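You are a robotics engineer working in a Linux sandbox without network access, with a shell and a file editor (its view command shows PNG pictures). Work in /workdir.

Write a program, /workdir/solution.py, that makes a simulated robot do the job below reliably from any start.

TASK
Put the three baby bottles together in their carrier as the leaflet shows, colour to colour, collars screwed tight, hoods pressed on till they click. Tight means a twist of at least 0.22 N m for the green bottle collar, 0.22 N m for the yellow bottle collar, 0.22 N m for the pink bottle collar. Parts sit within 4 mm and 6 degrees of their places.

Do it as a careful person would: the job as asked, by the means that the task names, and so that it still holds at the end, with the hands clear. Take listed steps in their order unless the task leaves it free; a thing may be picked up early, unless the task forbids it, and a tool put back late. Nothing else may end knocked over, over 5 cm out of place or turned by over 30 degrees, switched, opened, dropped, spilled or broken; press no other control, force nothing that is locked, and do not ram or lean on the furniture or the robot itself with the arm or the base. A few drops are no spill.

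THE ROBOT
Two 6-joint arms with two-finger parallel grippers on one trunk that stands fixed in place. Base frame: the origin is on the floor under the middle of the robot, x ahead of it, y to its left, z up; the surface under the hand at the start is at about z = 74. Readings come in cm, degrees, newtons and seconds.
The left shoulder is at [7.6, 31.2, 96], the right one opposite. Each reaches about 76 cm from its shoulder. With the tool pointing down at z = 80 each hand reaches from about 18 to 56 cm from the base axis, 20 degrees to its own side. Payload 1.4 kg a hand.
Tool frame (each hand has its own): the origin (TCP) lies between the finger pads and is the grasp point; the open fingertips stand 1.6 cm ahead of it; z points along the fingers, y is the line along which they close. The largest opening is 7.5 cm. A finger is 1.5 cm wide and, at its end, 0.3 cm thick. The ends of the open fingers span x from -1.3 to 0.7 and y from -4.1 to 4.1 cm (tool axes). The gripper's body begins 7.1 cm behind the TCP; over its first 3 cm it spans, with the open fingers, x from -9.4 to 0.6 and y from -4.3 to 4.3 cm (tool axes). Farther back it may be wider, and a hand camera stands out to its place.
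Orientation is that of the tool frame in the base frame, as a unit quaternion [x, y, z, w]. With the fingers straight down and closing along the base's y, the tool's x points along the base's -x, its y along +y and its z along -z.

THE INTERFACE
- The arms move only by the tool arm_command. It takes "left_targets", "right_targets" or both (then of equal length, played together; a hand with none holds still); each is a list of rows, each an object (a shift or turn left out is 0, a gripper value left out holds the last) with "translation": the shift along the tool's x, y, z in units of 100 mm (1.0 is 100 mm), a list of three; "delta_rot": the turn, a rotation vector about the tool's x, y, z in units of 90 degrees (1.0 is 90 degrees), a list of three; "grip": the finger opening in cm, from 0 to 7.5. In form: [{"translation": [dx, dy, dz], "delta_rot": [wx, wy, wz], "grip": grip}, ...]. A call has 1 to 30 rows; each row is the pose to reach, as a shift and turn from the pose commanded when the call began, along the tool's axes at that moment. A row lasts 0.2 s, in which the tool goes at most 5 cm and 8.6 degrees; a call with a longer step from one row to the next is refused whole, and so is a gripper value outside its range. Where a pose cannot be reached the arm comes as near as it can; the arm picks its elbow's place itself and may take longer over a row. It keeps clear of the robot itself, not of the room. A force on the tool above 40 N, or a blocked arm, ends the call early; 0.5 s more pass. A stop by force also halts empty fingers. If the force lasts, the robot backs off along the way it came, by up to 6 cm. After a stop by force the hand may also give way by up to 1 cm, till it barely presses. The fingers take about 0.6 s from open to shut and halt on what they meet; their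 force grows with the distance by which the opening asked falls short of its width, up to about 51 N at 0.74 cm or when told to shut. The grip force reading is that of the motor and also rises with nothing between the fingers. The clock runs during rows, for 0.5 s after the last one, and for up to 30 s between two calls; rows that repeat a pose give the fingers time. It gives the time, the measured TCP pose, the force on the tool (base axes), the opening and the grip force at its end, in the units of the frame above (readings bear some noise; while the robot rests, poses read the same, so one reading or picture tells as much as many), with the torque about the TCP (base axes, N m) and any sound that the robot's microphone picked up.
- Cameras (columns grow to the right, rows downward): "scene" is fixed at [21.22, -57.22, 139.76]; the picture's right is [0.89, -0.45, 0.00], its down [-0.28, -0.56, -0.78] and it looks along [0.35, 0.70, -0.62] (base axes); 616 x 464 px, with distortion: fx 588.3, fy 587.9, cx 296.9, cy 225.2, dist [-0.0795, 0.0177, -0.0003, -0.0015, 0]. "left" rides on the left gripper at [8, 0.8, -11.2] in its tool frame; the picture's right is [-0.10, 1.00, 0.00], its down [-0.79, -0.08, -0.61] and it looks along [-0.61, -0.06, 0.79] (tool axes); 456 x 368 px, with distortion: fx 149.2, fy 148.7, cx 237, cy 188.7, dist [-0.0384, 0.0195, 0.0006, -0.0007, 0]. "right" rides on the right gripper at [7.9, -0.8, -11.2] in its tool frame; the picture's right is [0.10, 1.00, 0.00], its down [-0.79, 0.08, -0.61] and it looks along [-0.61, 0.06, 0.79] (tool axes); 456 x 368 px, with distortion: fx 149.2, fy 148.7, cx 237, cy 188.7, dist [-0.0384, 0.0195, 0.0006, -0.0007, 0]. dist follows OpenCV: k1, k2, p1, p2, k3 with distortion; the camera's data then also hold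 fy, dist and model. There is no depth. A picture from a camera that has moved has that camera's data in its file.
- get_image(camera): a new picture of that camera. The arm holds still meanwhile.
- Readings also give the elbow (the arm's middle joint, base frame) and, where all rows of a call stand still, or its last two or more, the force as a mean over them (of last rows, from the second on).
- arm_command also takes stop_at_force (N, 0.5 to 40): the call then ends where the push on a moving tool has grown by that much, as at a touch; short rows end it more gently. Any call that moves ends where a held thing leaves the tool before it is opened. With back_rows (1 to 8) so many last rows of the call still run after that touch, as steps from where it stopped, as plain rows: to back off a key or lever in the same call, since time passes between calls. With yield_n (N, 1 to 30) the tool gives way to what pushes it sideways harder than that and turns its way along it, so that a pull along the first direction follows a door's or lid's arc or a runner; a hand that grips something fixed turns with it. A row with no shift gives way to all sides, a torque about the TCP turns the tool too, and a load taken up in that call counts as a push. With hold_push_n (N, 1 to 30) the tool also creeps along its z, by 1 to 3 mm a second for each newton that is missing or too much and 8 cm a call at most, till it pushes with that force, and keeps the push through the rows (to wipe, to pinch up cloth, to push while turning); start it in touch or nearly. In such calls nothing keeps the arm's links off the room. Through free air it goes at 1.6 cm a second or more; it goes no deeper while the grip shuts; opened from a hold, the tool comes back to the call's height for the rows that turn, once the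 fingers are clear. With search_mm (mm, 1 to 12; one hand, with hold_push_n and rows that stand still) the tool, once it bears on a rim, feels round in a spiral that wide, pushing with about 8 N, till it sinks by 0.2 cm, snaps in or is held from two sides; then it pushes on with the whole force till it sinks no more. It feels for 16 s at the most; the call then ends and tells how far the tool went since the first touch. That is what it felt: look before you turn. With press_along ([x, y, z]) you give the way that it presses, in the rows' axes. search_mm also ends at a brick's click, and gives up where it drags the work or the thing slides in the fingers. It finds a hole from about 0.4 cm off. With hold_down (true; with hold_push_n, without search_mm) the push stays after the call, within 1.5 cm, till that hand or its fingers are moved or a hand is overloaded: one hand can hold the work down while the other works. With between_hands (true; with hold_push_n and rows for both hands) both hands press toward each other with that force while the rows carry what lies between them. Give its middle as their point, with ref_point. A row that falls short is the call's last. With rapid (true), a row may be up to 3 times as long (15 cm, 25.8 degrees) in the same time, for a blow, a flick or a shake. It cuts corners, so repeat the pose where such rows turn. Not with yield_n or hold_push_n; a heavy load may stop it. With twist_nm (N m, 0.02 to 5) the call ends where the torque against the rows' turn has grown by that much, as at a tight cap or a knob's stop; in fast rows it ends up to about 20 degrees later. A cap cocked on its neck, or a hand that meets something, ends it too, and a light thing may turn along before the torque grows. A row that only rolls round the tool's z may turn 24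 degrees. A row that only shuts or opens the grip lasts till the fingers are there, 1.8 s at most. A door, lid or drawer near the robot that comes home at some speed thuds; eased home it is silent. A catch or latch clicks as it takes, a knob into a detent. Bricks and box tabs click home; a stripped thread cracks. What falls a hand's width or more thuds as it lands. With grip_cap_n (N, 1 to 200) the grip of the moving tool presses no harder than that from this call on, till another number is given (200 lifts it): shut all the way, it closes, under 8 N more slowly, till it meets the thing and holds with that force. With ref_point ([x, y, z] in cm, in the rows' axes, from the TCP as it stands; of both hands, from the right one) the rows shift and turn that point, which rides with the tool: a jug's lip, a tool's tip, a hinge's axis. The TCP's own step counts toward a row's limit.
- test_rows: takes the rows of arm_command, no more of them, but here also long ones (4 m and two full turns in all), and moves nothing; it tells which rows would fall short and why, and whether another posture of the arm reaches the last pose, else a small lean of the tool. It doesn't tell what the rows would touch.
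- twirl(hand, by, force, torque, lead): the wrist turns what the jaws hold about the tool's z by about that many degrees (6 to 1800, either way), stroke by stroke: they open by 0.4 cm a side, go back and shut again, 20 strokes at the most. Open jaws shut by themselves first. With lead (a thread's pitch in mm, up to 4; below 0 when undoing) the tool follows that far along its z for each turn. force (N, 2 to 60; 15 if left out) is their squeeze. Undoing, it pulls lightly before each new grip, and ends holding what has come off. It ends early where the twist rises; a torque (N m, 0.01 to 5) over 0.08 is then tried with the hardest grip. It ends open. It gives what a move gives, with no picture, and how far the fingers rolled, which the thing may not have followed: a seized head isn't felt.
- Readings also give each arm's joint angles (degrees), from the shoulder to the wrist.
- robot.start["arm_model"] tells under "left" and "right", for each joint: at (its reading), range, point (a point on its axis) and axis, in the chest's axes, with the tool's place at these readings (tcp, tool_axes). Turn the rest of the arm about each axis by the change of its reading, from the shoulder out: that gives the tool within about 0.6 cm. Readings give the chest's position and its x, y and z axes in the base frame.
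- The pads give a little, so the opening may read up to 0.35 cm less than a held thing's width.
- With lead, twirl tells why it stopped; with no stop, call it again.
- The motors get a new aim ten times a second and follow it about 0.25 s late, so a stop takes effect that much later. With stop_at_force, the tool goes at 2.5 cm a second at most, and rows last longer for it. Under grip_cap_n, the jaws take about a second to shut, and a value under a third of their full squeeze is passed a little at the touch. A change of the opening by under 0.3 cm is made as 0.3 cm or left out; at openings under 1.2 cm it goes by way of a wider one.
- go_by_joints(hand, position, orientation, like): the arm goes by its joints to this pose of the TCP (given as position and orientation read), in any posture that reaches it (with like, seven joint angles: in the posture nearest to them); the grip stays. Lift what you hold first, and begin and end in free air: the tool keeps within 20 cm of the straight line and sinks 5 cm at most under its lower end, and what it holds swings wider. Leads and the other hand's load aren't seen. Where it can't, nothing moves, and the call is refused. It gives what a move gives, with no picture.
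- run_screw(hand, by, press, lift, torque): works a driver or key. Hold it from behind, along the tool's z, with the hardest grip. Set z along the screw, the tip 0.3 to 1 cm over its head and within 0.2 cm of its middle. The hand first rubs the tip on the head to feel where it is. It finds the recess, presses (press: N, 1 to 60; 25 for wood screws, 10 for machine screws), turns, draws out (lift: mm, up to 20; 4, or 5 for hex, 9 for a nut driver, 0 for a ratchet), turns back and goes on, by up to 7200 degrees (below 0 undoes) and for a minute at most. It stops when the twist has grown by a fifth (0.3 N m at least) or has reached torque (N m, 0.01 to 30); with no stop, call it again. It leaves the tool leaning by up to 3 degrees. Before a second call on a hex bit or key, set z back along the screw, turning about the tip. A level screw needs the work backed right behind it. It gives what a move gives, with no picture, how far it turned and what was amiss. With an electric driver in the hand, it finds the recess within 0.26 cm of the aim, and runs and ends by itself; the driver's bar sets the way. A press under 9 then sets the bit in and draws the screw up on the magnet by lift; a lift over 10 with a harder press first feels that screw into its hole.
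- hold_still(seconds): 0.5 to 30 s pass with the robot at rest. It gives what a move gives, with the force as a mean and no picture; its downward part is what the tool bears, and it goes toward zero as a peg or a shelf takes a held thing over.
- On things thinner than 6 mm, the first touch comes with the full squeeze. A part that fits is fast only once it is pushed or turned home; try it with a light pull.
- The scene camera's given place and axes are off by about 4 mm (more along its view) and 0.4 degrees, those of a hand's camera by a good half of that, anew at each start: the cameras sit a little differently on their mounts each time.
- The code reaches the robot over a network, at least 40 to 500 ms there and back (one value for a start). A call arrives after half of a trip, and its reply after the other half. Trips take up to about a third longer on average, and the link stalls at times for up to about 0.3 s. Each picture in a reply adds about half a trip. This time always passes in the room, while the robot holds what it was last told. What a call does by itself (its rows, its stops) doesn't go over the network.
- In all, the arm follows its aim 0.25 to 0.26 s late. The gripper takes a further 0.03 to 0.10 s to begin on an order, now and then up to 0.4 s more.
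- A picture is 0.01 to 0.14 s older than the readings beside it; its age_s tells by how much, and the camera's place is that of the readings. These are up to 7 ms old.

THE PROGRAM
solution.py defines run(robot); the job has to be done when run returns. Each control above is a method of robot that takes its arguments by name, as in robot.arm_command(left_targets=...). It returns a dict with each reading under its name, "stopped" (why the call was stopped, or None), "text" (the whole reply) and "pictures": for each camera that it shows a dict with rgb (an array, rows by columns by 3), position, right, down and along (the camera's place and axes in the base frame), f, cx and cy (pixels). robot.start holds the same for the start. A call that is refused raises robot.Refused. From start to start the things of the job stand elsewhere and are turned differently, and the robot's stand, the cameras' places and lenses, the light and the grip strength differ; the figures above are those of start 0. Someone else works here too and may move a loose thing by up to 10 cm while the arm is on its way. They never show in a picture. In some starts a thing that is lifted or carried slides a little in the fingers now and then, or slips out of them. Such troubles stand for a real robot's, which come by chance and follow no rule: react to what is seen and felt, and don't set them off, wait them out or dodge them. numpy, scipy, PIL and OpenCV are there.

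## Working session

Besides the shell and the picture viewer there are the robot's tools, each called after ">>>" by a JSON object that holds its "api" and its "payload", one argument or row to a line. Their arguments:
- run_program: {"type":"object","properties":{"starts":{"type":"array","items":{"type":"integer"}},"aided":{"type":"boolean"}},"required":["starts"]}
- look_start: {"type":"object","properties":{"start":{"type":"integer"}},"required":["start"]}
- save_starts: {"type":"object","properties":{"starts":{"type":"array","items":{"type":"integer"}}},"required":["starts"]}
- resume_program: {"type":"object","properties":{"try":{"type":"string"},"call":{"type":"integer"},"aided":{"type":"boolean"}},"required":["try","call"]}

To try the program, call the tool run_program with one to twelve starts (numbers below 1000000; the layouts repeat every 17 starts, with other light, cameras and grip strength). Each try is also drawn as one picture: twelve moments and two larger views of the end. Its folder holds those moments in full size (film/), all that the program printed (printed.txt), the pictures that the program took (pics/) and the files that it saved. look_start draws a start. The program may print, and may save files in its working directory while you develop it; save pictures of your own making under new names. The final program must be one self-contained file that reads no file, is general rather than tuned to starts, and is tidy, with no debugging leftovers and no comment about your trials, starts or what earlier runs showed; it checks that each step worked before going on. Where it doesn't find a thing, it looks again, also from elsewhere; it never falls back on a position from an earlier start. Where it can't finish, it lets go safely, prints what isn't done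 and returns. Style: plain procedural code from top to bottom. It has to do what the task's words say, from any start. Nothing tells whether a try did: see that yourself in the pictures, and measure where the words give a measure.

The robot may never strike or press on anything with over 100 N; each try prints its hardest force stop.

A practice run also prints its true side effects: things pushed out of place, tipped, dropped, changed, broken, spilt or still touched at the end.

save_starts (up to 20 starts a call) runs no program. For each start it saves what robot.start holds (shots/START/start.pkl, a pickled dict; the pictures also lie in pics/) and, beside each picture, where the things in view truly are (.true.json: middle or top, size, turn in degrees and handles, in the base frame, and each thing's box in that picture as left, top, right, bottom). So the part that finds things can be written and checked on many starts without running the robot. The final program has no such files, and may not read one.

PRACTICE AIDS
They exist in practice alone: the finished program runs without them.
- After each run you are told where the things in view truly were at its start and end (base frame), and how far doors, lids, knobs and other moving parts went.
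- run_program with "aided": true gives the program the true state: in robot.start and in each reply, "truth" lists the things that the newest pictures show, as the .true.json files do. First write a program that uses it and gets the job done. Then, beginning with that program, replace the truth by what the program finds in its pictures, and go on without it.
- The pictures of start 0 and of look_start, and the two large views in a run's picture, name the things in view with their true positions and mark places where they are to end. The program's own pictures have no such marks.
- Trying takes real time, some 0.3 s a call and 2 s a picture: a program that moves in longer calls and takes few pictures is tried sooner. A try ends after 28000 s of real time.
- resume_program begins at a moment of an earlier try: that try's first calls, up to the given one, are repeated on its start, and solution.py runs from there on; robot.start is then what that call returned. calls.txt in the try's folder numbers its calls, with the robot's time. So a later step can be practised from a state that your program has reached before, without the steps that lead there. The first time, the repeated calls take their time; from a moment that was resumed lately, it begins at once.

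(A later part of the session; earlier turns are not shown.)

```bash
cd /workdir && cat src/e_move.py src/f_look.py
```

```text
# ---------------------------------------------------------------- moving

PARKED = (24, 44, 99, 25, 5)        # x, y to the hand's own side, z, yaw and lean of an idle hand


def pace(hand, start, end, stride):
    """Even steps from one set of joint angles to another, none longer than `stride` or twice as many degrees."""
    poses = [forward(hand, q)[:2] for q in np.linspace(start, end, 7)]
    longest = max(max(np.linalg.norm(p - p0), np.degrees(np.linalg.norm(cv2.Rodrigues(f0.T @ f)[0])) / 2)
                  for (p0, f0), (p, f) in zip(poses, poses[1:]))
    return list(np.linspace(start, end, 1 + max(1, int(np.ceil(6 * longest / stride))))[1:])


def command(job, hand, aims, opening=None, stride=3.3, rest=4, **options):
    """Send the arm through these joint aims and let it come to rest. A stop or a shortfall raises RuntimeError."""
    arm, aims = job.arms[hand], [np.clip(q, JOINT_RANGE[:, 0] + 1, JOINT_RANGE[:, 1] - 1) for q in aims]
    steps = [q for start, end in zip([arm.aim] + aims, aims) for q in pace(hand, start, end, stride)] + aims[-1:] * rest
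    for first in range(0, len(steps), 30):
        position, frame = forward(hand, arm.aim)[:2]
        rows = []
        for q in steps[first:first + 30]:
            next_position, next_frame = forward(hand, q)[:2]
            rows.append({'translation': (frame.T @ (next_position - position) / 10).tolist(),
                         'delta_rot': (Rotation.from_matrix(frame.T @ next_frame).as_rotvec(degrees=True) / 90).tolist()})
            if opening is not None:
                rows[-1]['grip'] = float(np.clip(opening, 0, OPEN))
        try:
            job.reply = job.robot.arm_command(**{hand + '_targets': rows}, **options)
        except job.robot.Refused as refusal:
            raise RuntimeError(f'the {hand} arm refused a move: {refusal}') from refusal
        read(job, job.reply)
        arm.aim, arm.asked = q, arm.asked if opening is None else opening
        job.snapped |= 'snap' in str(job.reply.get('heard'))
        if job.reply['stopped'] or 'out of reach' in job.reply['text']:
            arm.aim, arm.lead = arm.q.copy(), np.zeros(6)
            raise RuntimeError(f'the {hand} arm was stopped: {job.reply["stopped"] or "out of reach"}')


def move_joints(job, hand, goal, **options):
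    """Move through free air, aiming ahead by as much as the soft joints have lately fallen short."""
    arm = job.arms[hand]
    command(job, hand, [goal + arm.lead], **options)
    arm.lead = np.clip(arm.lead + .6 * (goal - arm.q), -5, 5)


def nudge(job, hand, position, frame, stride=.5, **options):
    goal = joints_for(job, hand, position, frame)
    if joint_slack(goal) < .1:
        raise RuntimeError(f'the {hand} hand does not reach so far')
    move_joints(job, hand, goal, stride=stride, **options)


def settle(job, hand, position, frame, tolerance, point=PAD):
    """Nudge the tool till the given point of it is about where this pose would have it."""
    def miss():
        now_position, now_frame = tool_pose(job, hand)
        shift = position + frame @ point - now_position - now_frame @ point
        return max(np.linalg.norm(shift * [1, 1, .6]), tolerance * np.abs(frame - now_frame).max() / .03)

    for tries in range(6):
        if miss() < tolerance + .02 * tries:
            return
        nudge(job, hand, position, frame)
    if miss() > tolerance + .35:
        raise RuntimeError(f'the {hand} hand does not get into place')


def lower(job, hand, position, frame, heights):
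    """Go down through these heights over a pose till something holds the tool up or pushes it aside.
    Returns the height reached."""
    arm = job.arms[hand]
    for height in heights:
        lead = arm.lead
        nudge(job, hand, position + height * UP, frame)
        *aside, reached = tool_pose(job, hand)[0] - position
        if reached > height + .33 or np.hypot(*aside) > .8:
            arm.lead = lead
            break
    return reached


def press(job, hand, poses, force, **options):
    """While in touch: go through these poses, but for their height, pushing straight down with this force."""
    height, aims = tool_pose(job, hand)[0][2], []
    for position, frame in poses:
        q = joints_for(job, hand, np.r_[position[:2], height], frame)
        read_position, _, places, axes = forward(hand, q)
        aims.append(q + job.arms[hand].lead + COMPLIANCE * (np.cross(axes, read_position - places) @ (-force * UP)) / 100)
    command(job, hand, aims, **{'stride': .5, 'rest': 1, **options})


def relax(job, hand):
    """Stop pushing."""
    command(job, hand, [job.arms[hand].q + job.arms[hand].lead], stride=.5, rest=0)


def withdraw(job, hand, way):
    """Rise a little, and go on along this way."""
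    position, frame = tool_pose(job, hand)
    move_joints(job, hand, joints_for(job, hand, position + UP, frame), stride=.4, rest=2)
    move_joints(job, hand, joints_for(job, hand, position + UP + way, frame), stride=.8)


def set_fingers(job, hand, opening, force=None):
    command(job, hand, [job.arms[hand].aim], opening, rest=1, **({'grip_cap_n': force} if force else {}))


def held_by(job, hand):
    return next((part for part in job.parts if part.hand == hand), None)


def route(job, hand, goal, points, cylinders):
    """Joint angles to pass through on the way to the goal: at most one lifted pose near each end."""
    def gap(q):
        if joint_slack(q) < -.1 or own_clearance(hand, q) < .2:
            return -9
        placed = arm_points(job, hand, q, points)
        return min(clearance(job, placed, cylinders), placed[:, 2].min() - TABLE, 3 * own_clearance(hand, q))

    def lifted(q):
        position, frame = forward(hand, q)[:2]
        outward = unit((position - [6, 30 * SIDE[hand], 0]) * [1, 1, 0])
        shifts = [out * outward for out in (0, -5, 5, -10, 10)] + [(ahead, 0, 0) for ahead in (3, 6)]
        others = [inverse(hand, position + up * UP + shift, frame) for up in (.5, 3, 6, 10, 14, 18, 22) for shift in shifts]
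        return [q] + [other for other in others if joint_slack(other) > 3 and own_clearance(hand, other) > 1]

    def length(a, b):
        return np.linalg.norm((a - b) * [.8, .8, .7, .3, .2, .1])

    def leg(a, b):
        key = a.tobytes() + b.tobytes()
        if key not in legs:
            legs[key] = 4
            for q in pace(hand, a, b, 2):
                legs[key] = min(legs[key], gap(q) + max([0] + [lack - .08 * length(q, end) for end, lack in lacks]))
                if legs[key] < .5:
                    break
        return legs[key]

    start, legs = job.arms[hand].q, {}
    lacks = [(end, min(2.6 - gap(end), 5)) for end in (start, goal)]
    ends = lifted(goal)
    ways = sorted(((a, b) for a in lifted(start) for b in ends), key=lambda way: length(start, way[0]) + length(*way) + length(way[1], goal))
    best, best_gap = None, .5
    for a, b in ways:
        if leg(start, a) > best_gap and leg(b, goal) > best_gap and leg(a, b) > best_gap:
            best, best_gap = (a, b), min(leg(start, a), leg(b, goal), leg(a, b))
            if best_gap > 2.2:
                break
    if best is None:
        raise RuntimeError(f'the {hand} hand has no clear way')
    return [q for q in best if q is not start and q is not goal] + [goal]


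def travel(job, hand, position, frame, opening=None):
    """Go round everything to a pose in free air; the other arm gets out of the way first."""
    other = 'left' if hand == 'right' else 'right'
    if job.working == other:
        park(job, other)
    job.working, arm, load = hand, job.arms[hand], held_by(job, hand)
    points = hand_points(job, max(arm.opening, opening or 0), load)
    for q in route(job, hand, joints_for(job, hand, position, frame), points, obstacles(job)):
        move_joints(job, hand, q, opening=opening)
        if np.linalg.norm(forward(hand, q)[0] - forward(hand, arm.q)[0]) > .8:
            move_joints(job, hand, q)
    if load:
        shake(job, load, load.play / 6)


def view_pose(hand, x, y, z, yaw, lean):
    return np.array([x, SIDE[hand] * y, z], float), tool_frame(SIDE[hand] * yaw, lean)


def park(job, hand):
    travel(job, hand, *view_pose(hand, *PARKED))
    job.working = None


# ---------------------------------------------------------------- keeping watch

# Two rounds of poses, given as PARKED is, from which a hand's camera overlooks the table.
ROUNDS = ([PARKED, (36, 34, 100, 5, 22), (41, 10, 100, -15, 20), (29, 12, 100, -25, 0)],
          [(28, 32, 99, -10, 0), (42, 24, 99, -10, 30), (40, 2, 99, -35, 25), (27, 2, 99, -40, 5)])
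DRIFT = np.array([.01, .01, 0, 0, 0])


def fits(part, bar):
    """Whether enough of a part's outline was to be seen in the last picture, and this share of it matched."""
    return part.shown >= 10 and part.fit >= bar


def misfits(part, bar):
    return part.shown >= 10 and part.fit < bar


def doubt(job, part):
    """Note that a part has to be sought; whatever is in the carrier goes with it."""
    part.doubted = True
    if part in job.targets.values():
        for other in job.parts:
            other.doubted |= other.over is not None or other in job.targets.values()


def swing(job, part, angle):
    """Turn a held part in the fingers, about the line along which they close."""
    pivot, rotation = part.origin + GRIP[part.kind].height * part.frame[:, 2], turn([0, angle, 0])
    part.origin, part.frame = pivot + rotation @ (part.origin - pivot), rotation @ part.frame


def follow(job, part, picture, before):
    """Seek a part that is not where it was expected, first close by and then farther off.
    `before` is the estimate without this picture; it is returned with what was changed in it."""
    kept, fields, fit = (job.mean, job.cov), [dict(vars(other)) for other in job.parts], part.fit
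    in_carrier, place = part in job.targets.values(), part_pose(job, part)[0]
    if in_carrier and any(fits(target, .6) for target in job.targets.values()):
        return before
    for guess in (0, 30, -30, 60, -60) if part.hand and part.kind != 'teat' else (0, 'afar')[:1 + (not part.hand)]:
        if guess == 'afar':
            pose = find(job, [part], [picture], .62, place).get(part)
            if pose and in_carrier and np.linalg.norm(pose[0] - place) > 1.5:
                doubt(job, part)
            if not pose or in_carrier:
                break
        job.mean, job.cov = before[0].copy(), before[1].copy()
        if guess == 'afar':
            put_at(job, part, *pose, .2)
        elif in_carrier:
            shake_carrier(job, .7)
        else:
            if guess:
                swing(job, part, guess)
            shake(job, part, part.play)
        widened = job.mean.copy(), job.cov.copy()
        track(job, picture)
        if fits(part, max(.7 if guess else .5, fit + .25)):
            return widened
        job.mean, job.cov = kept
        for other, values in zip(job.parts, fields):
            vars(other).update(values)
    return before


def look(job, camera):
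    """Take a picture and correct the estimate by it."""
    picture = take_picture(job, camera)
    for part in job.parts:
        shake(job, part, part.play / 18 if part.hand else DRIFT)
    before = job.mean.copy(), job.cov.copy()
    track(job, picture)
    for part in job.parts:
        bar = .7 if part.hand and part.kind == 'vent' else .42
        if misfits(part, bar) and not part.doubted and part.hand in (None, camera):
            before = follow(job, part, picture, before)
    for part in job.parts:
        part.seen |= fits(part, .3)
    picture.eye, picture.axes, _ = camera_pose(job, picture)
    return picture


def survey(job):
    """Look the table over with all cameras, and find afresh what is in doubt and all that might be
    taken for it. Returns the pictures."""
    colours = {part.colour for part in job.parts if part.doubted} & set(COLOURS)
    wanted = [part for part in job.parts if part.doubted or not part.known
              or part.colour in colours and not (part.hand or part.over or part in job.targets.values())]
    views, pictures = ROUNDS[job.surveys % 2], []
    job.surveys += 1
    for hand in SIDE:
        park(job, hand)
    for camera, view in [('scene', None)] + [(hand, view) for hand in SIDE for view in views]:
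        if view:
            travel(job, camera, *view_pose(camera, *view))
        picture = look(job, camera)
        pictures.append((job.reply, picture))
        plain = find(job, [part for part in wanted if not part.known and not part.doubted], [picture], .75)
        for part, pose in plain.items():
            put_at(job, part, *pose)
        if plain:
            track(job, picture, 4)
    found = find(job, wanted, [picture for _, picture in pictures], .35)
    for part in wanted:
        part.doubted = part not in found
        if part in found:
            put_at(job, part, *found[part], .2)
    for reply, picture in pictures:
        read(job, reply)
        track(job, picture)
    return [picture for _, picture in pictures]
```

```bash
cd /workdir && cat src/g_plan.py
```

```text
# ---------------------------------------------------------------- choosing grips

# How each kind is gripped: the height on it, its width there, the force and how far to lift it out.
GRIP = {'bottle': Record(height=10.4, width=3.5, force=15, lift=5),
        'vent': Record(height=8.85, width=3.45, force=12, lift=6),
        'teat': Record(height=1.92, width=2, force=3, lift=5),
        'collar': Record(height=1.25, width=4.6, force=15, lift=5),
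        'hood': Record(height=1.5, width=4.35, force=15, lift=5.5)}
# How each kind is seated: its foot's height over the bottle's; then, over that seat, the heights at which
# it is lined up first and last, those it is lowered through, and the one that it has to get below;
# how closely it is lined up, and by how much it may seem to lean once it is let go.
SEAT = {'bottle': Record(height=0, hover=6.5, last=3.7, steps=(2.9, 2.3, 1.7, .4, -.15), home=1, tolerance=.08, tilt=5),
        'vent': Record(height=2.7, hover=10.5, last=9.2, steps=(8.3, 7.5, 5, 2.6, 1.1), home=1.8, tolerance=.2),
        'teat': Record(height=11.3, hover=3.5, last=1.1, steps=(.5, -.05), home=.7, tolerance=.06, tilt=5),
        'collar': Record(height=10.6, hover=7, last=2.4, steps=(1.6, 1, .4, -.2), home=.5, tolerance=.08, tilt=7),
        'hood': Record(height=12.3, hover=5.5, last=1.6, steps=(.9, .3, -.25), home=.5, tolerance=.08, tilt=9)}
ROOM_TO_TAKE, ROOM_TO_LEAVE = 2.1, 1.7      # by how much the fingers open wider than a part
YAW_STEP = 15
# How far the fingers may lean against a part's axis when it stands and when it lies.
LEANS, WIDE_LEANS = range(-30, 51, 5), range(-90, 91, 5)


def name(part):
    return f'the {part.colour} {part.kind}'


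def usual_hold(height, lean):
    """Foot and axis, in the tool frame, of a part that is gripped at this height and lean."""
    axis = tool_frame(0, lean)[2]
    return PAD - (height + .25 * min(1, abs(lean) / 30)) * axis, axis


def actual_hold(job, part):
    foot, axes = own_pose(job, part)
    return foot, axes[:, 2]


def standing_hold(kind, hold):
    """The hold by which to stand a part on the table. Where the hand can't lean as far as that
    would take, a squat part is put on its edge, from where it tips onto its foot."""
    foot, axis = hold
    lean = np.degrees(np.arctan2(-axis[0], -axis[2]))
    tilt = np.clip(lean - np.clip(lean, -35, 42), -35, 35) * (kind not in ('bottle', 'vent'))
    upward = turn([0, -tilt, 0]) @ axis
    return foot - PROFILE[kind][1, 0] * np.sin(np.radians(abs(tilt))) * upward, upward


def pose_for(hold, foot, axes, yaw):
    """The tool pose that has a part, held so, at this foot and these axes."""
    frame = axes @ turn(yaw * UP) @ frame_about(hold[1]).T
    return foot - frame @ hold[0], frame


def seat_pose(job, kind, target, above=0):
    """Where a part's foot and axes belong on its ring or bottle."""
    foot, axes = part_pose(job, target)
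    return foot + (SEAT[kind].height + POCKET_FLOOR * (target.kind == 'ring') + above) * axes[:, 2], axes


def cheapest(options):
    return min(options, key=lambda option: option.cost, default=None)


def lean_cost(lean):
    return ((lean - 8) / 31) ** 2


def stances(job, hand, hold, foot, axes, opening, cylinders, rise, aslant=False):
    """All yaws about a part at which the hand can be there and `rise` above, each with a cost.
    With `aslant`, the hand may also come in along its fingers."""
    points, found = hand_points(job, opening), {}
    for yaw in range(0, 360, YAW_STEP):
        position, frame = pose_for(hold, foot, axes, yaw)
        lean = np.degrees(np.arctan2(-frame[2, 0], -frame[2, 2]))
        if not -45 < lean < 58 or abs(frame[2, 1]) > (.7 if is_upright(axes) else .2):
            continue
        if joint_slack(inverse(hand, position, frame)) < .1:
            continue
        for way in [UP, -frame[:, 2]][:1 + aslant]:
            joints = [joints_for(job, hand, position + height * way, frame) for height in (0, rise / 3, rise)]
            slack, own = min(map(joint_slack, joints)), min(own_clearance(hand, q) for q in joints)
            if slack < 3 or own < .6:
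                continue
            gap = min(clearance(job, arm_points(job, hand, q, points), cylinders) for q in joints)
            cost = (abs(joints[0][5]) / 120 + abs(joints[0][4] - 90) / 50 + lean_cost(lean) + .5 * (way is not UP)
                    + 1.5 * ramp(slack, 12, 3) ** 2 + 1.5 * ramp(min(q[2] for q in joints), 58, 31) ** 2
                    + 2 * ramp(own, 2.5, .6) ** 2 + 3 * ramp(gap, 1.8, .2) ** 2)
            if gap > .2 and (yaw not in found or cost < found[yaw].cost):
                found[yaw] = Record(hand=hand, hold=hold, yaw=yaw, way=way, cost=cost)
    return found


def grips(job, part, foot, axes, cylinders, rise, styles=None, aslant=False, standing=False):
    """The best stance about a part at this pose for each style of grip (hand and lean) that has one."""
    grip, found = GRIP[part.kind], {}
    for hand, lean in styles or [(hand, lean) for hand in SIDE for lean in (LEANS if is_upright(axes) else WIDE_LEANS)]:
        hold = usual_hold(grip.height, lean)
        hold = standing_hold(part.kind, hold) if standing else hold
        stance = cheapest(stances(job, hand, hold, foot, axes, grip.width + ROOM_TO_TAKE, cylinders, rise, aslant).values())
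        if stance:
            found[hand, lean] = stance
    return found


def ways_to_take(job, part, cylinders, styles=None):
    foot, axes = part_pose(job, part)
    return grips(job, part, foot, axes, cylinders, GRIP[part.kind].lift, styles, part.kind != 'vent' or not is_upright(axes))


def finished_bottles(job):
    """Upright cylinders round the bottles as they will stand in the end."""
    return np.array([(*part_pose(job, target)[0][:2], radius, TABLE + top)
                     for target in job.targets.values() for radius, top in ((2.7, 9.5), (2.3, 15), (1, 16.5))])


def will_be_blocked(job, part):
    """Whether a part would be hard to get at once the bottles stand in the carrier."""
    gone = [other for other in job.parts if other.kind in STEPS[:STEPS.index(part.kind) + 1]]
    cylinders = np.vstack([obstacles(job, gone), finished_bottles(job)])
    return not any(way.cost < 4 for lean in sorted(LEANS, key=lean_cost) for hand in SIDE
                   for way in ways_to_take(job, part, cylinders, [(hand, lean)]).values())


def free_spots(job, part, radius):
    """Bare places of this radius amid the parts, the roomiest and most central first."""
    spots = np.stack(np.meshgrid(np.arange(26, 60, 2), np.arange(-24, 34, 2)), -1).reshape(-1, 2)
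    spots = spots[(spots @ job.spread[:, :2].T + job.spread[:, 2]).max(1) < 0]
    cylinders = obstacles(job, [part])
    room = (np.linalg.norm(spots[:, None] - cylinders[:, :2], axis=-1) - cylinders[:, 2]).min(1)
    room = np.minimum(room, job.room[tuple((spots - ROOM_CORNER[:2]).astype(int).T)][:, 0])
    chosen = []
    for index in np.argsort(np.linalg.norm(spots - [38, 0], axis=1) / 6 - np.minimum(room, 7)):
        if room[index] > radius and all(np.linalg.norm(spots[index] - spot[:2]) > 5 for spot in chosen):
            chosen.append(np.r_[spots[index], TABLE])
    return chosen[:10]


def resting_poses(job, part, lying):
    """Feet and axes with which a part can be put down: upright, and if asked also on its side."""
    poses = [(spot, EYE) for spot in ([job.sockets[part]] if part.kind == 'vent' else free_spots(job, part, 3.6))]
    half = SOLID[part.kind][-1, 1] / 2
    for spot in free_spots(job, part, half + 2)[:3 * lying]:
        for axes in (lying_axes(part.kind, yaw) for yaw in range(0, 360, 45)):
            poses.append((np.r_[spot[:2] - half * axes[:2, 2], TABLE + LYING[part.kind][0]], axes))
    return poses


def plan_grip(job, part, aside=False):
    """The best grip on a part. Where that can't seat it, or it is only to be moved aside,
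    the plan also tells where to put it down again."""
    def best(ways, few):
        return sorted(ways, key=lambda style: ways[style].cost)[:6 if few else None]

    around, lift, upright = obstacles(job, [part, part.over]), GRIP[part.kind].lift, is_upright(part_pose(job, part)[1])
    takes = ways_to_take(job, part, around)
    for (hand, lean), stance in takes.items():  # what has failed is not tried again at once
        stance.cost += 1.5 * sum(hand == tried[0] and abs(lean - tried[1]) < 8 for tried in part.styles_tried)
    puts = grips(job, part, *seat_pose(job, part.kind, part.target), obstacles(job, [part, part.target]), SEAT[part.kind].hover)
    plans = [Record(cost=takes[style].cost + puts[style].cost, style=style, stance=takes[style], detour=[])
             for style in takes if style in puts and not aside]
    if takes and puts and not any(plan.cost < 5 for plan in plans):
        later = around if part.kind == 'bottle' else np.vstack([around, finished_bottles(job)])
        for foot, axes in resting_poses(job, part, not upright):
            standing = is_upright(axes)
            there = grips(job, part, foot, axes, around, lift, best(takes, upright), standing=standing)
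            back = there and grips(job, part, foot, axes, later, lift, best(puts, True) if standing else None)
            if back:
                first = min(there, key=lambda style: takes[style].cost + there[style].cost)
                onward = min(back[style].cost + (puts[style].cost if style in puts else 9 + lean_cost(style[1])) for style in back)
                plans.append(Record(cost=takes[first].cost + there[first].cost + onward + 3 + 3 * part.relays,
                                    style=first, stance=takes[first], detour=[(foot, axes)]))
    if not plans:
        doubt(job, part)
        raise RuntimeError(f'no hand can take {name(part)} to its place')
    return cheapest(plans)


def plan_stroke(job, bottle):
    """The stance at which to grip a collar for screwing, with the angle it can be turned from there."""
    foot, axes = seat_pose(job, 'collar', bottle)
    grip, cylinders, strokes = GRIP['collar'], obstacles(job, [bottle]), []
    for hand in SIDE:
        for lean in LEANS:
            found = stances(job, hand, usual_hold(grip.height, lean), foot, axes, grip.width + ROOM_TO_LEAVE, cylinders, 4)
            for yaw, first in found.items():
                costs = [first.cost]
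                while len(costs) < 9 and (yaw - YAW_STEP * len(costs)) % 360 in found:
                    costs.append(found[(yaw - YAW_STEP * len(costs)) % 360].cost)
                    span = YAW_STEP * (len(costs) - 1)
                    strokes.append(Record(**{**vars(first), 'span': span, 'cost': max(costs) + lean_cost(lean) + 300 / span}))
    if not strokes:
        raise RuntimeError(f'no hand can turn the {bottle.colour} collar')
    return cheapest(strokes)


def plan_press(job, bottle):
    """The stance at which the shut fingers touch the top of a hood."""
    foot, axes = seat_pose(job, 'hood', bottle)
    cylinders, options = obstacles(job, [bottle]), []
    for hand in SIDE:
        for lean in LEANS:
            for option in stances(job, hand, usual_hold(PROFILE['hood'][-1, 1] + .8, lean), foot, axes, 0, cylinders, 3).values():
                option.cost += 3 * lean_cost(lean)
                options.append(option)
    if not options:
        raise RuntimeError(f'no hand can press the {bottle.colour} hood')
    return cheapest(options)
```

```bash
cd /workdir && cat src/h_task.py; cat dev/wrap.py
```

```text
# ---------------------------------------------------------------- what handling does to the estimate

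def take_hold(job, part, hand):
    """Take in that the fingers have shut on a part and centred it between them."""
    height = GRIP[part.kind].height
    hand_over(job, part, hand)
    shake(job, part, [.04, .3, .04, 2, 1])
    if part.kind == 'teat':
        job.mean[part.slots[5]] = .11
        loosen(job, part.slots[5:], [.05])
    foot, axes = own_pose(job, part)
    rows = np.zeros((2, len(job.mean)))
    rows[0, part.slots[[1, 3]]], rows[1, part.slots[3]] = (1, -np.radians(height)), -1
    pin(job, rows, [-(foot + height * axes[:, 2])[1], -np.degrees(axes[1, 2])], [.03, .7])
    part.over, part.play = None, SLIDING * [1, 1, 1, 1, 2.5 if part.kind == 'vent' else 1]


def leave_on_seat(job, part):
    """Take in that a part has been let go over its seat."""
    foot, axes = seat_pose(job, part.kind, part.target)
    restate(job, part, None, foot, axes[:, 2], part_twists(job, part.target))
    shake(job, part, SEATED / 2)
    part.over, part.play, part.seen, part.doubted = part.target, SEATED, False, False


def merge(job, part):
    """From now on a seated part counts as one with its bottle; the bottle stands level in its ring."""
    target = part.target
    if part.kind == 'bottle':
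        part.rest, part.play, part.over = TABLE + POCKET_FLOOR, STANDING, None
        (foot, axes), twists = part_pose(job, part), part_twists(job, part)
        rows = np.vstack([twists[2] + np.cross(twists[3:].T, foot)[:, 2], np.degrees(twists[3:5])])
        pin(job, rows, np.r_[part.rest - foot[2], np.degrees(np.cross(axes[:, 2], UP)[:2])], UNEVEN[2:5])
        part.pieces['ring'] = part.colour, -POCKET_FLOOR
        job.targets[part.colour] = part
    else:
        target.pieces[part.kind] = part.colour, SEAT[part.kind].height
    job.parts.remove(target if part.kind == 'bottle' else part)


def sits_right(job, part):
    """Whether a part has been seen on its seat, straight and all the way down."""
    if not part.over or not part.seen or part.doubted:
        return False
    (foot, axes), (own_foot, own_axes) = seat_pose(job, part.kind, part.over), part_pose(job, part)
    miss, tilt = own_foot - foot, angle_between(own_axes[:, 2], axes[:, 2])
    if part.kind == 'vent':  # only its top shows, and once that is down the neck centres it
        miss += GRIP['vent'].height * (own_axes[:, 2] - axes[:, 2])
        return np.hypot(*miss[:2]) < .9 and miss[2] < .7
    return np.hypot(*miss[:2]) < .4 and miss[2] < .5 and tilt < SEAT[part.kind].tilt


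# ---------------------------------------------------------------- handling parts

# Shifts (along the hand and across it) that are tried in turn when a part catches on its way in.
FEELS = [(0, 0), (.2, 0), (-.2, 0), (0, .2), (0, -.2), (.35, 0), (-.35, 0)]
COLLAR_TRAVEL, COLLAR_TURN = .5, 600        # how far a collar sinks, and about how far it turns
SCREW_PUSH, TIGHT_TWIST = 16, .3


def confirm(job, hand, part, place):
    """Look, and make sure that the part is still about at this place."""
    look(job, hand)
    if misfits(part, .22):
        doubt(job, part)
    if part.doubted:
        raise RuntimeError(f'{name(part)} is not to be seen where it was')
    if np.linalg.norm(part_pose(job, part)[0] - place) > 1.5:
        raise RuntimeError(f'{name(part)} has moved')


def confirm_held(job, part):
    if job.arms[part.hand].opening < .5:
        raise RuntimeError(f'{name(part)} is not in the fingers')


def pick(job, part, plan):
    """Take a part and lift it out, unless it turns out to sit right already."""
    stance, grip, place = plan.stance, GRIP[part.kind], part_pose(job, part)[0]
    hand = stance.hand

    def pose(height):
        position, frame = pose_for(stance.hold, *part_pose(job, part), stance.yaw)
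        return position + height * stance.way, frame

    travel(job, hand, *pose(grip.lift), opening=grip.width + ROOM_TO_TAKE)
    confirm(job, hand, part, place)
    if sits_right(job, part):
        return
    if not fits(part, 0):
        doubt(job, part)
        raise RuntimeError(f'{name(part)} does not show')
    settle(job, hand, *pose(grip.lift), .6)
    for height in (.6 * grip.lift, .5):
        nudge(job, hand, *pose(height), stop_at_force=20)
    for height in (0, .15, .3):
        confirm(job, hand, part, place)
        settle(job, hand, *pose(height), .13)
        set_fingers(job, hand, 0, grip.force)
        if abs(job.arms[hand].opening - grip.width) < .38:
            break
        set_fingers(job, hand, grip.width + ROOM_TO_TAKE)
        shake(job, part, part.play / 3)
    else:
        doubt(job, part)
        raise RuntimeError(f'the fingers missed {name(part)}')
    foot, axes = part_pose(job, part)
    if part.kind == 'vent' and is_upright(axes) and not part.over:
        job.sockets[part] = foot
    take_hold(job, part, hand)
    part.detour, job.snapped = plan.detour, False
    withdraw(job, hand, (grip.lift - 1) * stance.way)
    shake(job, part, part.play / 5)
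    look(job, hand)
    look(job, 'scene')
    confirm_held(job, part)


def let_go(job, hand, width):
    """Open the fingers, rise clear and look at how the part has come to rest."""
    set_fingers(job, hand, width + ROOM_TO_LEAVE)
    withdraw(job, hand, 3.5 * UP)
    look(job, hand)


def set_down(job, part):
    """Put the held part down at the first of its resting poses that the hand can get to."""
    hand, grip = part.hand, GRIP[part.kind]
    lying = abs(actual_hold(job, part)[1][2]) < .65

    def hold():
        return standing_hold(part.kind, actual_hold(job, part)) if is_upright(axes) else actual_hold(job, part)

    poses, stance = part.detour + resting_poses(job, part, lying), None
    while poses and not stance:
        foot, axes = poses.pop(0)
        stance = cheapest(stances(job, hand, hold(), foot, axes, grip.width + ROOM_TO_LEAVE, obstacles(job), 3).values())
    if not stance:
        raise RuntimeError(f'there is no room to put {name(part)} down')
    clear = 5.2 if part.kind == 'vent' and is_upright(axes) else 1
    travel(job, hand, *pose_for(hold(), foot + (clear + 2) * UP, axes, stance.yaw))
    look(job, hand)
    confirm_held(job, part)
    settle(job, hand, *pose_for(hold(), foot + (clear + .5) * UP, axes, stance.yaw), .2, hold()[0])
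    if lower(job, hand, *pose_for(hold(), foot, axes, stance.yaw), np.arange(clear, -.3, -.6)) > 1:
        part.detour = poses
        raise RuntimeError(f'{name(part)} meets something on the way down')
    relax(job, hand)
    put_at(job, part, foot, axes, .5)
    part.relays, part.detour, part.styles_tried = part.relays + 1, [], []
    let_go(job, hand, grip.width)


def insert(job, part):
    """Line the held part up over its seat by sight, lower it, feeling about if it catches, and let it go."""
    hand, target, seat, width = part.hand, part.target, SEAT[part.kind], GRIP[part.kind].width
    place = part_pose(job, target)[0]
    stance = cheapest(stances(job, hand, actual_hold(job, part), *seat_pose(job, part.kind, target),
                              width + ROOM_TO_LEAVE, obstacles(job, [target]), seat.hover).values())
    if not stance:
        part.detour = resting_poses(job, part, False)
        raise RuntimeError(f'{name(part)} can not be seated as it is held')

    def pose(above, shift=(0, 0)):
        position, frame = pose_for(actual_hold(job, part), *seat_pose(job, part.kind, target, above), stance.yaw)
        return position + np.cross(frame[:, 1], UP) * shift[0] + frame[:, 1] * shift[1], frame

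    travel(job, hand, *pose(seat.hover))
    look(job, 'scene')
    confirm(job, hand, target, place)
    confirm_held(job, part)
    settle(job, hand, *pose(seat.hover), .35, actual_hold(job, part)[0])
    nudge(job, hand, *pose(seat.last + .3), stop_at_force=20)
    for shift in FEELS:
        confirm(job, hand, target, place)
        confirm_held(job, part)
        settle(job, hand, *pose(seat.last, shift), seat.tolerance, actual_hold(job, part)[0])
        reached = lower(job, hand, *pose(0, shift), seat.steps)
        shake_carrier(job, .06)
        if reached < seat.home:
            break
        shake(job, part, part.play / 3)
        nudge(job, hand, *pose(seat.last))
    else:
        part.detour = resting_poses(job, part, False)
        raise RuntimeError(f'{name(part)} catches on the way in')
    if part.kind == 'collar':
        press(job, hand, [tool_pose(job, hand)], 12)
    relax(job, hand)
    leave_on_seat(job, part)
    let_go(job, hand, width)
    look(job, 'scene')
    if not sits_right(job, part):
        raise RuntimeError(f'{name(part)} does not sit right')


def screw(job, bottle):
    """Turn a collar in strokes till it is tight, pressing so that the bottle can't spin."""
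    stroke, place = plan_stroke(job, bottle), part_pose(job, bottle)[0]
    hand, arm, width = stroke.hand, job.arms[stroke.hand], GRIP['collar'].width

    def pose(angle, above=0):
        foot, axes = part_pose(job, bottle)
        return pose_for(stroke.hold, foot + (bottle.pieces['collar'][1] + above) * axes[:, 2], axes, stroke.yaw - angle)

    def sweep(start, end):
        return [pose(angle) for angle in np.linspace(start, end, 2 + int(abs(end - start) / 7.6))[1:]]

    travel(job, hand, *pose(0, 4), opening=width + ROOM_TO_LEAVE)
    confirm(job, hand, bottle, place)
    settle(job, hand, *pose(0, 4), .4)
    for above in (2, .3):
        nudge(job, hand, *pose(0, above), stop_at_force=20)
    while not bottle.tight:
        if bottle.turned > 3 * COLLAR_TURN:
            raise RuntimeError(f'the {bottle.colour} collar does not get tight')
        confirm(job, hand, bottle, place)
        settle(job, hand, *pose(0), .12)
        set_fingers(job, hand, 0, 40)
        if abs(arm.opening - width) > .5:
            raise RuntimeError(f'the fingers missed the {bottle.colour} collar')
        angle, lead, push = 0, arm.lead, SCREW_PUSH + 6 * ramp(bottle.turned, 700, 900)
        press(job, hand, [pose(0)], push)
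        while angle < stroke.span and not bottle.tight:
            step = min(stroke.span - angle, 30 if bottle.turned < .9 * COLLAR_TURN else 15)
            press(job, hand, sweep(angle, angle + step), push, stride=4)
            angle, bottle.turned = angle + step, bottle.turned + step
            bottle.twists.append(arm.torque[2])
            bottle.tight = bottle.turned > .75 * COLLAR_TURN and arm.torque[2] - np.median(bottle.twists[:12]) > TIGHT_TWIST
        bottle.pieces['collar'] = bottle.colour, SEAT['collar'].height - COLLAR_TRAVEL * min(1, bottle.turned / COLLAR_TURN)
        shake_carrier(job, .06)
        relax(job, hand)
        set_fingers(job, hand, width + ROOM_TO_LEAVE)
        if not bottle.tight:
            command(job, hand, [joints_for(job, hand, *back) + lead for back in sweep(angle, 0)], stride=4)
    withdraw(job, hand, 3 * UP)
    return True


def press_hood(job, bottle):
    """Press on the top of a hood with the shut fingers till it clicks."""
    if job.snapped:
        return True
    stance, place = plan_press(job, bottle), part_pose(job, bottle)[0]
    hand = stance.hand

    def pose(above):
        return pose_for(stance.hold, *seat_pose(job, 'hood', bottle, above), stance.yaw)

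    travel(job, hand, *pose(3))
    confirm(job, hand, bottle, place)
    set_fingers(job, hand, 0, 20)
    settle(job, hand, *pose(1), .15)
    lower(job, hand, *pose(0), (.3, -.2, -.7, -1.2))
    for force in range(12, 40, 5):
        if not job.snapped:
            press(job, hand, [pose(0)], force, rest=2)
    shake_carrier(job, .06)
    relax(job, hand)
    withdraw(job, hand, 2 * UP)
    if not job.snapped:
        raise RuntimeError(f'the {bottle.colour} hood did not click')
    return True


# ---------------------------------------------------------------- after trouble

def note_slip(job, part):
    """Take in that a part has left the fingers: it has fallen on its seat or has to be sought."""
    foot = part_pose(job, part)[0]
    if np.hypot(*(foot - part_pose(job, part.target)[0])[:2]) < 1.5:
        leave_on_seat(job, part)
    else:
        put_at(job, part, np.r_[foot[:2], part.rest], EYE)
        doubt(job, part)
    part.detour = []


def back_out(job, hand):
    """Let go of what is not being carried, and rise straight up till the hand and its load are clear."""
    arm, load = job.arms[hand], held_by(job, hand)
    if load:
        set_fingers(job, hand, 0, GRIP[load.kind].force)
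        shake(job, load, load.play / 2)
        if arm.opening < .5:
            note_slip(job, load)
    else:
        set_fingers(job, hand, arm.asked or arm.opening + ROOM_TO_LEAVE)
    position, frame = tool_pose(job, hand)
    points, cylinders = hand_points(job, arm.opening, held_by(job, hand)), obstacles(job)
    for rise in range(13):
        q = joints_for(job, hand, position + rise * UP, frame)
        if joint_slack(q) < .1 or clearance(job, arm_points(job, hand, q, points), cylinders) > 1.2:
            break
    if rise:
        withdraw(job, hand, (rise - 1) * UP)


def recover(job):
    """Get the hand clear, seek what is in doubt and put down what is not to be carried on."""
    if job.upset and job.working:
        back_out(job, job.working)
    job.upset = None
    if any(part.doubted for part in job.parts):
        survey(job)
    for part in job.parts:
        if part.doubted and part.over:  # it is nowhere on the table, so it may be on its seat still
            leave_on_seat(job, part)
        if part.hand and part.detour:
            set_down(job, part)


def attempt(job, action, *arguments):
    """Try an action once. Returns whether it has done what it is for."""
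    try:
        recover(job)
        return action(job, *arguments)
    except RuntimeError as trouble:
        print('Trouble:', trouble)
        job.upset = trouble
        return False


def insist(job, action, *arguments):
    """Try an action till it works; after some tries the last trouble is raised."""
    if not any(attempt(job, action, *arguments) for _ in range(5)):
        raise job.upset


# ---------------------------------------------------------------- the job

MOST_TRIES = 12


def new_job(robot):
    job = Record(robot=robot, reply=robot.start, mean=np.zeros(0), cov=np.zeros((0, 0)), arms={}, cameras={},
                 parts=[], targets={}, sockets={}, room=np.full(ROOM_SIZE, 99.), spread=None,
                 surveys=0, working=None, snapped=False, upset=None)
    job.cameras['scene'] = add_unknowns(job, SCENE_CAMERA_SPREAD)
    for hand in SIDE:
        job.cameras[hand] = add_unknowns(job, HAND_CAMERA_SPREAD)
        job.arms[hand] = Record(slots=add_unknowns(job, ARM_SPREAD), q=np.zeros(6), lead=np.zeros(6), asked=OPEN)
    for kind in ('ring',) + STEPS:
        for colour in {'vent': ['blue'] * 3, 'teat': ['white'] * 3}.get(kind, COLOURS):
            job.parts.append(Record(kind=kind, colour=colour, pieces={kind: (colour, 0)}, slots=add_unknowns(job, UNEVEN),
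                                    rest=TABLE + STAND_FLOOR * (kind == 'vent'), known=False, doubted=False, seen=False,
                                    shown=0, fit=0, hand=None, over=None, target=None, detour=[], relays=0, tries=0, styles_tried=[],
                                    turned=0, twists=[], tight=False))
    read(job, robot.start)
    for arm in job.arms.values():
        arm.aim = arm.q.copy()
    return job


def find_everything(job):
    """Survey the table, and note what else stands on it."""
    map_room(job, survey(job))
    for part in job.parts:
        if part.doubted:
            raise RuntimeError(f'{name(part)} is not to be found')
    feet = {part: part_pose(job, part)[0] for part in job.parts}
    job.spread = ConvexHull([foot[:2] for foot in feet.values()]).equations
    job.sockets = {part: foot for part, foot in feet.items() if part.kind == 'vent'}
    job.targets = {ring.colour: ring for ring in sorted(feet, key=lambda part: -feet[part][0]) if ring.kind == 'ring'}
    return True


def plan_and_pick(job, part, aside=False):
    for needed in (part, part.target):
        if needed.doubted:
            raise RuntimeError(f'{name(needed)} is not to be found')
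    plan = plan_grip(job, part, aside)
    part.styles_tried.append(plan.style)
    pick(job, part, plan)


def move_aside(job, part):
    plan_and_pick(job, part, aside=True)
    set_down(job, part)


def bring_on(job, part):
    """Bring a part one leg nearer to its seat. Returns whether it sits there."""
    if not part.hand and not sits_right(job, part):
        plan_and_pick(job, part)
    if part.hand:
        (set_down if part.detour else insert)(job, part)
    return sits_right(job, part)


def clear_the_way(job):
    """Move the parts aside that the bottles in the carrier would shield."""
    for part in job.parts:
        if part.kind in STEPS[2:] and not part.relays and will_be_blocked(job, part):
            part.target = job.targets.get(part.colour, next(iter(job.targets.values())))
            attempt(job, move_aside, part)


def next_part(job, kind):
    """The part of this kind to go on with, given its target; None once all are seated.
    The far bottle is served first, and a part that keeps failing waits for the others."""
    open_targets = [target for target in job.targets.values() if kind not in target.pieces]
    parts = [part for part in job.parts if part.kind == kind and part not in job.targets.values()]
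    for part in parts:
        taken = [other.over for other in parts if other is not part]
        part.target = part.over or next(target for target in open_targets if target not in taken
                                        and (target.colour == part.colour or part.colour not in COLOURS))
    return min(parts, default=None, key=lambda part: (
        not part.hand, not part.over, part.tries // 3, open_targets.index(part.target), part_pose(job, part)[0][0]))


def carry_out(job, kind):
    """Do one step of the leaflet on all three bottles."""
    finish = {'collar': screw, 'hood': press_hood}.get(kind)
    while part := next_part(job, kind):
        if kind == 'bottle' and not part.tries:
            clear_the_way(job)
        part.tries += 1
        if part.tries > MOST_TRIES:
            raise RuntimeError(f'{name(part)} does not get onto its seat')
        if attempt(job, bring_on, part):
            merge(job, part)
            if finish:
                insist(job, finish, part.target)


def stand_back(job):
    """Put down whatever is held, and take the hands away."""
    for part in job.parts:
        if part.hand:
            set_down(job, part)
    for hand in SIDE:
        park(job, hand)
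    return True


def run(robot):
    job, left = new_job(robot), list(STEPS)
    try:
        insist(job, find_everything)
        for kind in STEPS:
            carry_out(job, kind)
            left.remove(kind)
        print('All three bottles are put together.')
    except RuntimeError as trouble:
        print(f'Not done: the {"s, ".join(left)}s ({trouble}).')
    if not any(attempt(job, stand_back) for _ in range(3)):
        print('The hands could not be taken away.')
"""development wrapper: logs every call, and traces the program's functions"""
import sys,time,pickle,copy,traceback,os; sys.path.insert(0,'/workdir/dev')
import numpy as np, prog
from prog import Record
import vis1
np.set_printoptions(precision=2,suppress=True,linewidth=220)
LOG=[]; ST=Record(job=None,truth=[],n=0,ctx=[],pic=None)
OUT=open('trace.txt','w')
def say(*a):
    print(ST.n,*a,file=OUT); OUT.flush()
class Proxy:
    def __init__(s,r): s.r=r; s.start=r.start; s.Refused=r.Refused
    def __getattr__(s,name):
        def f(**k):
            rep=getattr(s.r,name)(**k); ST.n+=1
            if rep.get('truth') is not None and name=='get_image': ST.truth=rep['truth']
            e={a:b for a,b in rep.items() if a!='pictures'}; e['call']=(name,k,ST.n); e['ctx']=list(ST.ctx)
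            if ST.job is not None: e['aim']={h:a.aim.copy() for h,a in ST.job.arms.items()}
            e['pictures']={c:{a:b for a,b in p.items() if a!='rgb'} for c,p in rep['pictures'].items()}
            LOG.append(e)
            if rep.get('heard'): say('HEARD',rep['heard'])
            if name=='arm_command':
                h='left' if 'left_targets' in k else 'right'
                if rep['stopped'] or 'reach' in rep['text']: say('TEXT',[x for x in rep['text'].split('\n') if not x.startswith(('time_s','left_','right_','chest'))])
            return rep
        return f
def snap(job):
    r=job.robot; job.robot=None; room=job.room; job.room=None
    try: return pickle.dumps(job)
    finally: job.robot=r; job.room=room
def tobj(kind,col,foot):
    T=[t for t in ST.truth if t['name'].split()[-1].replace('tube','vent')==kind and (kind in('vent','teat') or t['name'].startswith(col))]
    if kind=='ring':
        T=[o for o in vis1.truth_objs(ST.truth) if o['kind']=='ring' and o['col']==col]
        return (T[0]['base'],0) if T else None
    if not T: return None
    t=min(T,key=lambda t:np.linalg.norm(np.array(t['centre'])-foot)); return np.array(t['centre']),t['tilt']
HALF={'ring':0,'bottle':5.6,'vent':4.5,'teat':2.075,'collar':1.3,'hood':2.0}
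def centre(job,p):
    f,a=prog.part_pose(job,p); return f+HALF[p.kind]*a[:,2],prog.angle_between(a[:,2],prog.UP)
def hook(name,pre=None,post=None,ctx=True):
    f=getattr(prog,name)
    def g(job,*a,**k):
        ST.job=job
        if pre: pre(job,*a,**k)
        if ctx: ST.ctx.append(name)
        try: r=f(job,*a,**k)
        except RuntimeError as e:
            if name in('bring_on','screw','press_hood','recover','move_aside','find_everything','stand_back'): say('TROUBLE',e)
            raise
        finally:
            if ctx: ST.ctx.pop()
        if post: post(r,job,*a,**k)
        return r
    setattr(prog,name,g)
ST.focus=[]
def pre_look(job,cam): LOG.append({'snap':snap(job),'cam':cam,'n':ST.n+1})
def post_look(pic,job,cam):
    LOG.append({'after':snap(job),'cam':cam,'n':ST.n,'pose':(pic.eye,pic.axes),'focus':[int(p.slots[0]) for p in ST.focus]})
    out=[];E=[]
    for p in ST.focus:
        if not p.known: continue
        c,tl=centre(job,p); t=tobj(p.kind,p.colour,c)
        out.append(f'{p.kind}{"*" if p.hand else ""} {p.shown}/{p.fit:.2f} tilt {tl:.1f}'+(f'/{t[1]} e{c-t[0]}' if t else '')); E.append(c-t[0] if t else None)
    if len(E)==2 and all(e is not None for e in E): out.append(f'REL {E[0]-E[1]}')
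    if len(ST.focus)==2 and 'insert' in ST.ctx and ST.focus[0].kind in prog.SEAT: out.append(f'off {prog.part_pose(job,ST.focus[0])[0]-prog.seat_pose(job,ST.focus[0].kind,ST.focus[1])[0]}')
    st=[f'{p.kind[0]}{p.colour[0]}:{p.shown}/{p.fit:.1f}' for p in job.parts if prog.misfits(p,.42)]
    say('  look',cam,' | '.join(out),*(['stray']+st if st else []))
def focus(*p): ST.focus=list(p)
def lean_of(hold): return round(float(np.degrees(np.arctan2(-hold[1][0],-hold[1][2]))))
def pose_str(f,a): return f'{f}'+('' if prog.is_upright(a) else f' lying {np.degrees(np.arctan2(a[1,2],a[0,2])):.0f}')
DROP={}
def drop_hook(job,part):
    """forced drop: carry the part to a free spot and open the fingers there"""
    todo=DROP.get(part.kind)
    if not todo: return
    height,tilt=todo.pop(0); hand=part.hand
    if height is None: return
    hold=prog.actual_hold(job,part); hold=(hold[0],prog.turn([0,tilt,0])@hold[1])
    for spot in prog.free_spots(job,part,3):
        st=prog.cheapest(prog.stances(job,hand,hold,spot+height*prog.UP,prog.EYE,7.5,prog.obstacles(job),3).values())
        if st: break
    say('FORCED DROP',part.kind,spot,height,tilt)
    prog.travel(job,hand,*prog.pose_for(hold,spot+height*prog.UP,prog.EYE,st.yaw)); prog.set_fingers(job,hand,7.5); job.robot.hold_still(seconds=2)
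    raise RuntimeError('forced drop')
def install():
    hook('look',pre_look,post_look,False)
    def pre_bring(j,p): say('FIT',p.colour,p.kind,'->',p.target.colour,'try',p.tries,'t',j.reply['time_s'],'cpu',round(time.process_time()))
    hook('bring_on',pre_bring)
    hook('plan_grip',None,lambda r,j,p,*a:say(' plan',r.stance.hand,'lean',lean_of(r.stance.hold),'yaw',r.stance.yaw,'way',r.stance.way,'cost',round(r.cost,1),'at',pose_str(*prog.part_pose(j,p)),'detour',[pose_str(*d) for d in r.detour]))
    hook('pick',lambda j,p,s:focus(p),lambda r,j,p,s:(say(' picked',j.arms[s.stance.hand].opening),p.hand and drop_hook(j,p)))
    hook('insert',lambda j,p:(focus(p,p.target),say(' insert')))
    hook('set_down',lambda j,p:(focus(p),say(' set_down')))
    hook('screw',lambda j,b:(focus(b),say('SCREW',b.colour)),lambda r,j,b:say(' TIGHT at',b.turned,np.array(b.twists[-5:]),'base',np.median(b.twists[:12])))
    hook('plan_stroke',None,lambda r,j,b:say(' stroke',r.hand,'lean',lean_of(r.hold),'yaw',r.yaw,'span',r.span,'cost',round(r.cost,1)))
    hook('press_hood',lambda j,b:(focus(b),say('PRESS',b.colour)))
    hook('next_part',lambda j,kind:(say('STEP',kind),LOG.append({'step':snap(j),'n':ST.n,'what':kind})),None,False)
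    hook('move_aside',lambda j,p:say('ASIDE',p.colour,p.kind)); hook('recover'); hook('travel'); hook('let_go'); hook('find_everything'); hook('stand_back')
    hook('back_out',lambda j,h:say(' back_out',h)); hook('note_slip',lambda j,p:say(' SLIP',p.kind,prog.part_pose(j,p)[0]))
    hook('doubt',lambda j,p:say(' DOUBT',p.colour,p.kind),None,False)
    def pre_survey(j): focus(); ST.sought=[p for p in j.parts if p.doubted or not p.known]
    def post_survey(r,j):
        for p in ST.sought:
            c,tl=centre(j,p) if p.known else (np.zeros(3),0); t=tobj(p.kind,p.colour,c)
            if len(ST.sought)<10 or p.doubted: say('  sought',p.colour,p.kind,'LOST' if p.doubted else pose_str(*prog.part_pose(j,p)),'centre',c,'true',t)
        say('SURVEY',[(p.kind[0]+p.colour[0],round(float(getattr(p,'score',0)),2)) for p in ST.sought])
    hook('survey',pre_survey,post_survey)
    hook('settle'); hook('lower',None,lambda r,j,h,*a:say('  lower reached',round(r,2),'F',j.arms[h].force))
    def post_cmd(r,job,h,*a,**k):
        LOG[-1]['tool']=prog.tool_pose(job,h); LOG[-1]['q']=job.arms[h].q.copy(); LOG[-1]['hand']=h
        if ST.ctx[-1:] in(['screw'],['press_hood']): say('   F',job.arms[h].force,'T',job.arms[h].torque,'op',job.arms[h].opening,'p',prog.tool_pose(job,h)[0])
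    hook('command',None,post_cmd,False)
def finish():
    say('END cpu',round(time.process_time())); LOG.append({'room':ST.job.room}); pickle.dump(LOG,open('log.pkl','wb'))
def run(robot):
    install()
    try: prog.run(Proxy(robot))
    except Exception: say(traceback.format_exc()); print(traceback.format_exc()[-900:])
    finally: finish()

def resume(robot,run_dir,n,last=None):
    import glob
    install(); L=pickle.load(open(sorted(glob.glob(f'/workdir/runs/{run_dir}*'))[0]+'/log.pkl','rb'))
    l=[l for l in L if 'step' in l and l['n']==n][-1]; job=pickle.loads(l['step']); job.room=L[-1]['room']; job.robot=Proxy(robot); ST.n=n; ST.job=job
    try:
        for k in prog.STEPS[prog.STEPS.index(l['what']):prog.STEPS.index(last)+1 if last else None]: prog.carry_out(job,k)
        prog.attempt(job,prog.stand_back); print('all done')
    except Exception: say(traceback.format_exc()); print(traceback.format_exc()[-900:])
    finally: finish()
```

```bash
cd /workdir && cat dev/sub.py dev/smoke.py dev/ana.py && ls runs | tail -20
```

```text
def sub(f,a,b,n=1):
    f='/workdir/src/'+f if '/' not in f else f
    s=open(f).read(); assert s.count(a)>=1,('missing',f,a); assert n==0 or s.count(a)==n,('count',s.count(a),a); open(f,'w').write(s.replace(a,b))
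import sys; sys.path.insert(0,'/workdir/dev')
from ana import *
import traceback,time
HALF={'ring':0,'bottle':5.6,'vent':4.5,'teat':2.075,'collar':1.3,'hood':2.0}
for run in sys.argv[1:]:
    R=load(run); t0=time.time()
    for n in sorted(R.snap):
        if n not in R.calls: continue
        job,l=job_at(R,n); old={p:part_pose(job,p) for p in job.parts if p.known and not p.doubted}
        try: look(job,l['call'][1]['camera'])
        except Exception: print(run,n,traceback.format_exc()[-300:]); continue
        for p,(f,a) in old.items():
            f2,a2=part_pose(job,p); c=f2+HALF[p.kind]*a2[:,2]
            if np.linalg.norm(f2-f)>1.5 or angle_between(a[:,2],a2[:,2])>10 or p.doubted:
                T=[t for t in l.get('truth') or [] if t['name'].split()[-1].replace('tube','vent')==p.kind]
                t=min(T,key=lambda t:np.linalg.norm(np.array(t['centre'])-c),default=None)
                print(run,n,l['call'][1]['camera'],p.colour,p.kind,'*'*bool(p.hand),'DOUBT'*p.doubted,'moved',f2-f,'tilt %.0f'%angle_between(a2[:,2],UP),p.shown,round(p.fit,2),t and (np.array(t['centre'])-c,t['tilt']))
    print(run,'done',len(R.snap),round(time.time()-t0))
import sys,pickle,glob,os; sys.path.insert(0,'/workdir/dev')
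from prog import *
import prog, vis0, vis1
np.set_printoptions(precision=2,suppress=True,linewidth=220)
def load(run):
    d=sorted(glob.glob(f'/workdir/runs/{run.rstrip(chr(47))}*'))[0]; L=pickle.load(open(d+'/log.pkl','rb'))
    for a,b in zip(L,L[1:]):
        if 'call' in a and 'tool' in b and 'op' in b: a.update({k:b[k] for k in('tool','q','hand')})
    return Record(dir=d,L=L,calls={l['call'][2]:l for l in L if 'call' in l},snap={l['n']:l for l in L if 'snap' in l},after={l['n']:l for l in L if 'after' in l},room=L[-1].get('room'),
                  files=sorted(glob.glob(d+'/pics/*.png'),key=lambda f:int(os.path.basename(f).split('_')[0])))
def reply(R,n):
    l=dict(R.calls[n]); cam=l['call'][1]['camera']
    order=[k for k in sorted(R.calls) if R.calls[k]['call'][0]=='get_image']
    fs=[f for f in R.files if not os.path.basename(f).startswith('000_')]; f=fs[order.index(n)]; assert cam in f,(f,cam)
    l['pictures']={cam:dict(l['pictures'][cam],rgb=cv2.imread(f)[...,::-1].copy())}; return l
def job_at(R,n,which='snap'):
    job=pickle.loads((R.snap if which=='snap' else R.after)[n][which]); job.room=R.room; l=reply(R,n); job.robot=Record(get_image=lambda camera:l); return job,l
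def crop(pic,S,centre,half,s,dots=True):
    u,v=project(pic,np.array(centre)); u0,v0=int(u)-half,int(v)-half
    M=np.array([[s,0,-(u0-.5)*s-.5],[0,s,-(v0-.5)*s-.5]],float)
    im=cv2.warpAffine(pic.image.astype(np.uint8),M,(int(2*half*s),)*2,flags=cv2.INTER_CUBIC)
    if dots:
      for x in S:
        for p,c,o in zip(project(pic,x.points),x.clarity,x.offset):
            q=M@np.r_[p,1]; cv2.circle(im,(int(round(q[0])),int(round(q[1]))),1,(255,255,255) if c>.5 and abs(o)<.5 else (0,0,255) if c<=.5 else (255,0,0) if o>0 else (0,255,255),-1)
    return im
def sightings(job,pic,reach=3):
    pic.eye,pic.axes,ct=camera_pose(job,pic); parts=[p for p in job.parts if p.known]; P=pieces_of(job,parts)
    return [s for s in (measure_piece(job,pic,P,p,part_twists(job,p.part)-ct,reach) for p in P if p.kind!='ring' or len(p.part.pieces)==1) if s]
def view(run,ns,size=480,cols=4,half=None,dz=0,out='view/a.png',dots=True):
    R=load(run); ims=[]
    for n in ns:
        job,l=job_at(R,n,'after'); pic=take_picture(job,l['call'][1]['camera']); S=sightings(job,pic)
        c=tool_pose(job,job.working or 'left')[0]+[0,0,dz]; h=half or 60
        im=crop(pic,S,c,h,size/2/h,dots); cv2.putText(im,str(n),(5,20),0,.7,(255,255,255),2); ims.append(im)
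    vis0.sheet(ims,cols,out)
if __name__=='__main__':
    a=sys.argv; view(a[1],[int(x) for x in a[4:]],half=int(a[2]),dz=float(a[3]))
036_start0
036_start1
036_start13
036_start4
037_start1
037_start10
037_start2
037_start3
037_start4
037_start5
037_start6
037_start8
038_start1
038_start11
038_start12
038_start14
038_start3
038_start4
038_start6
038_start8
```

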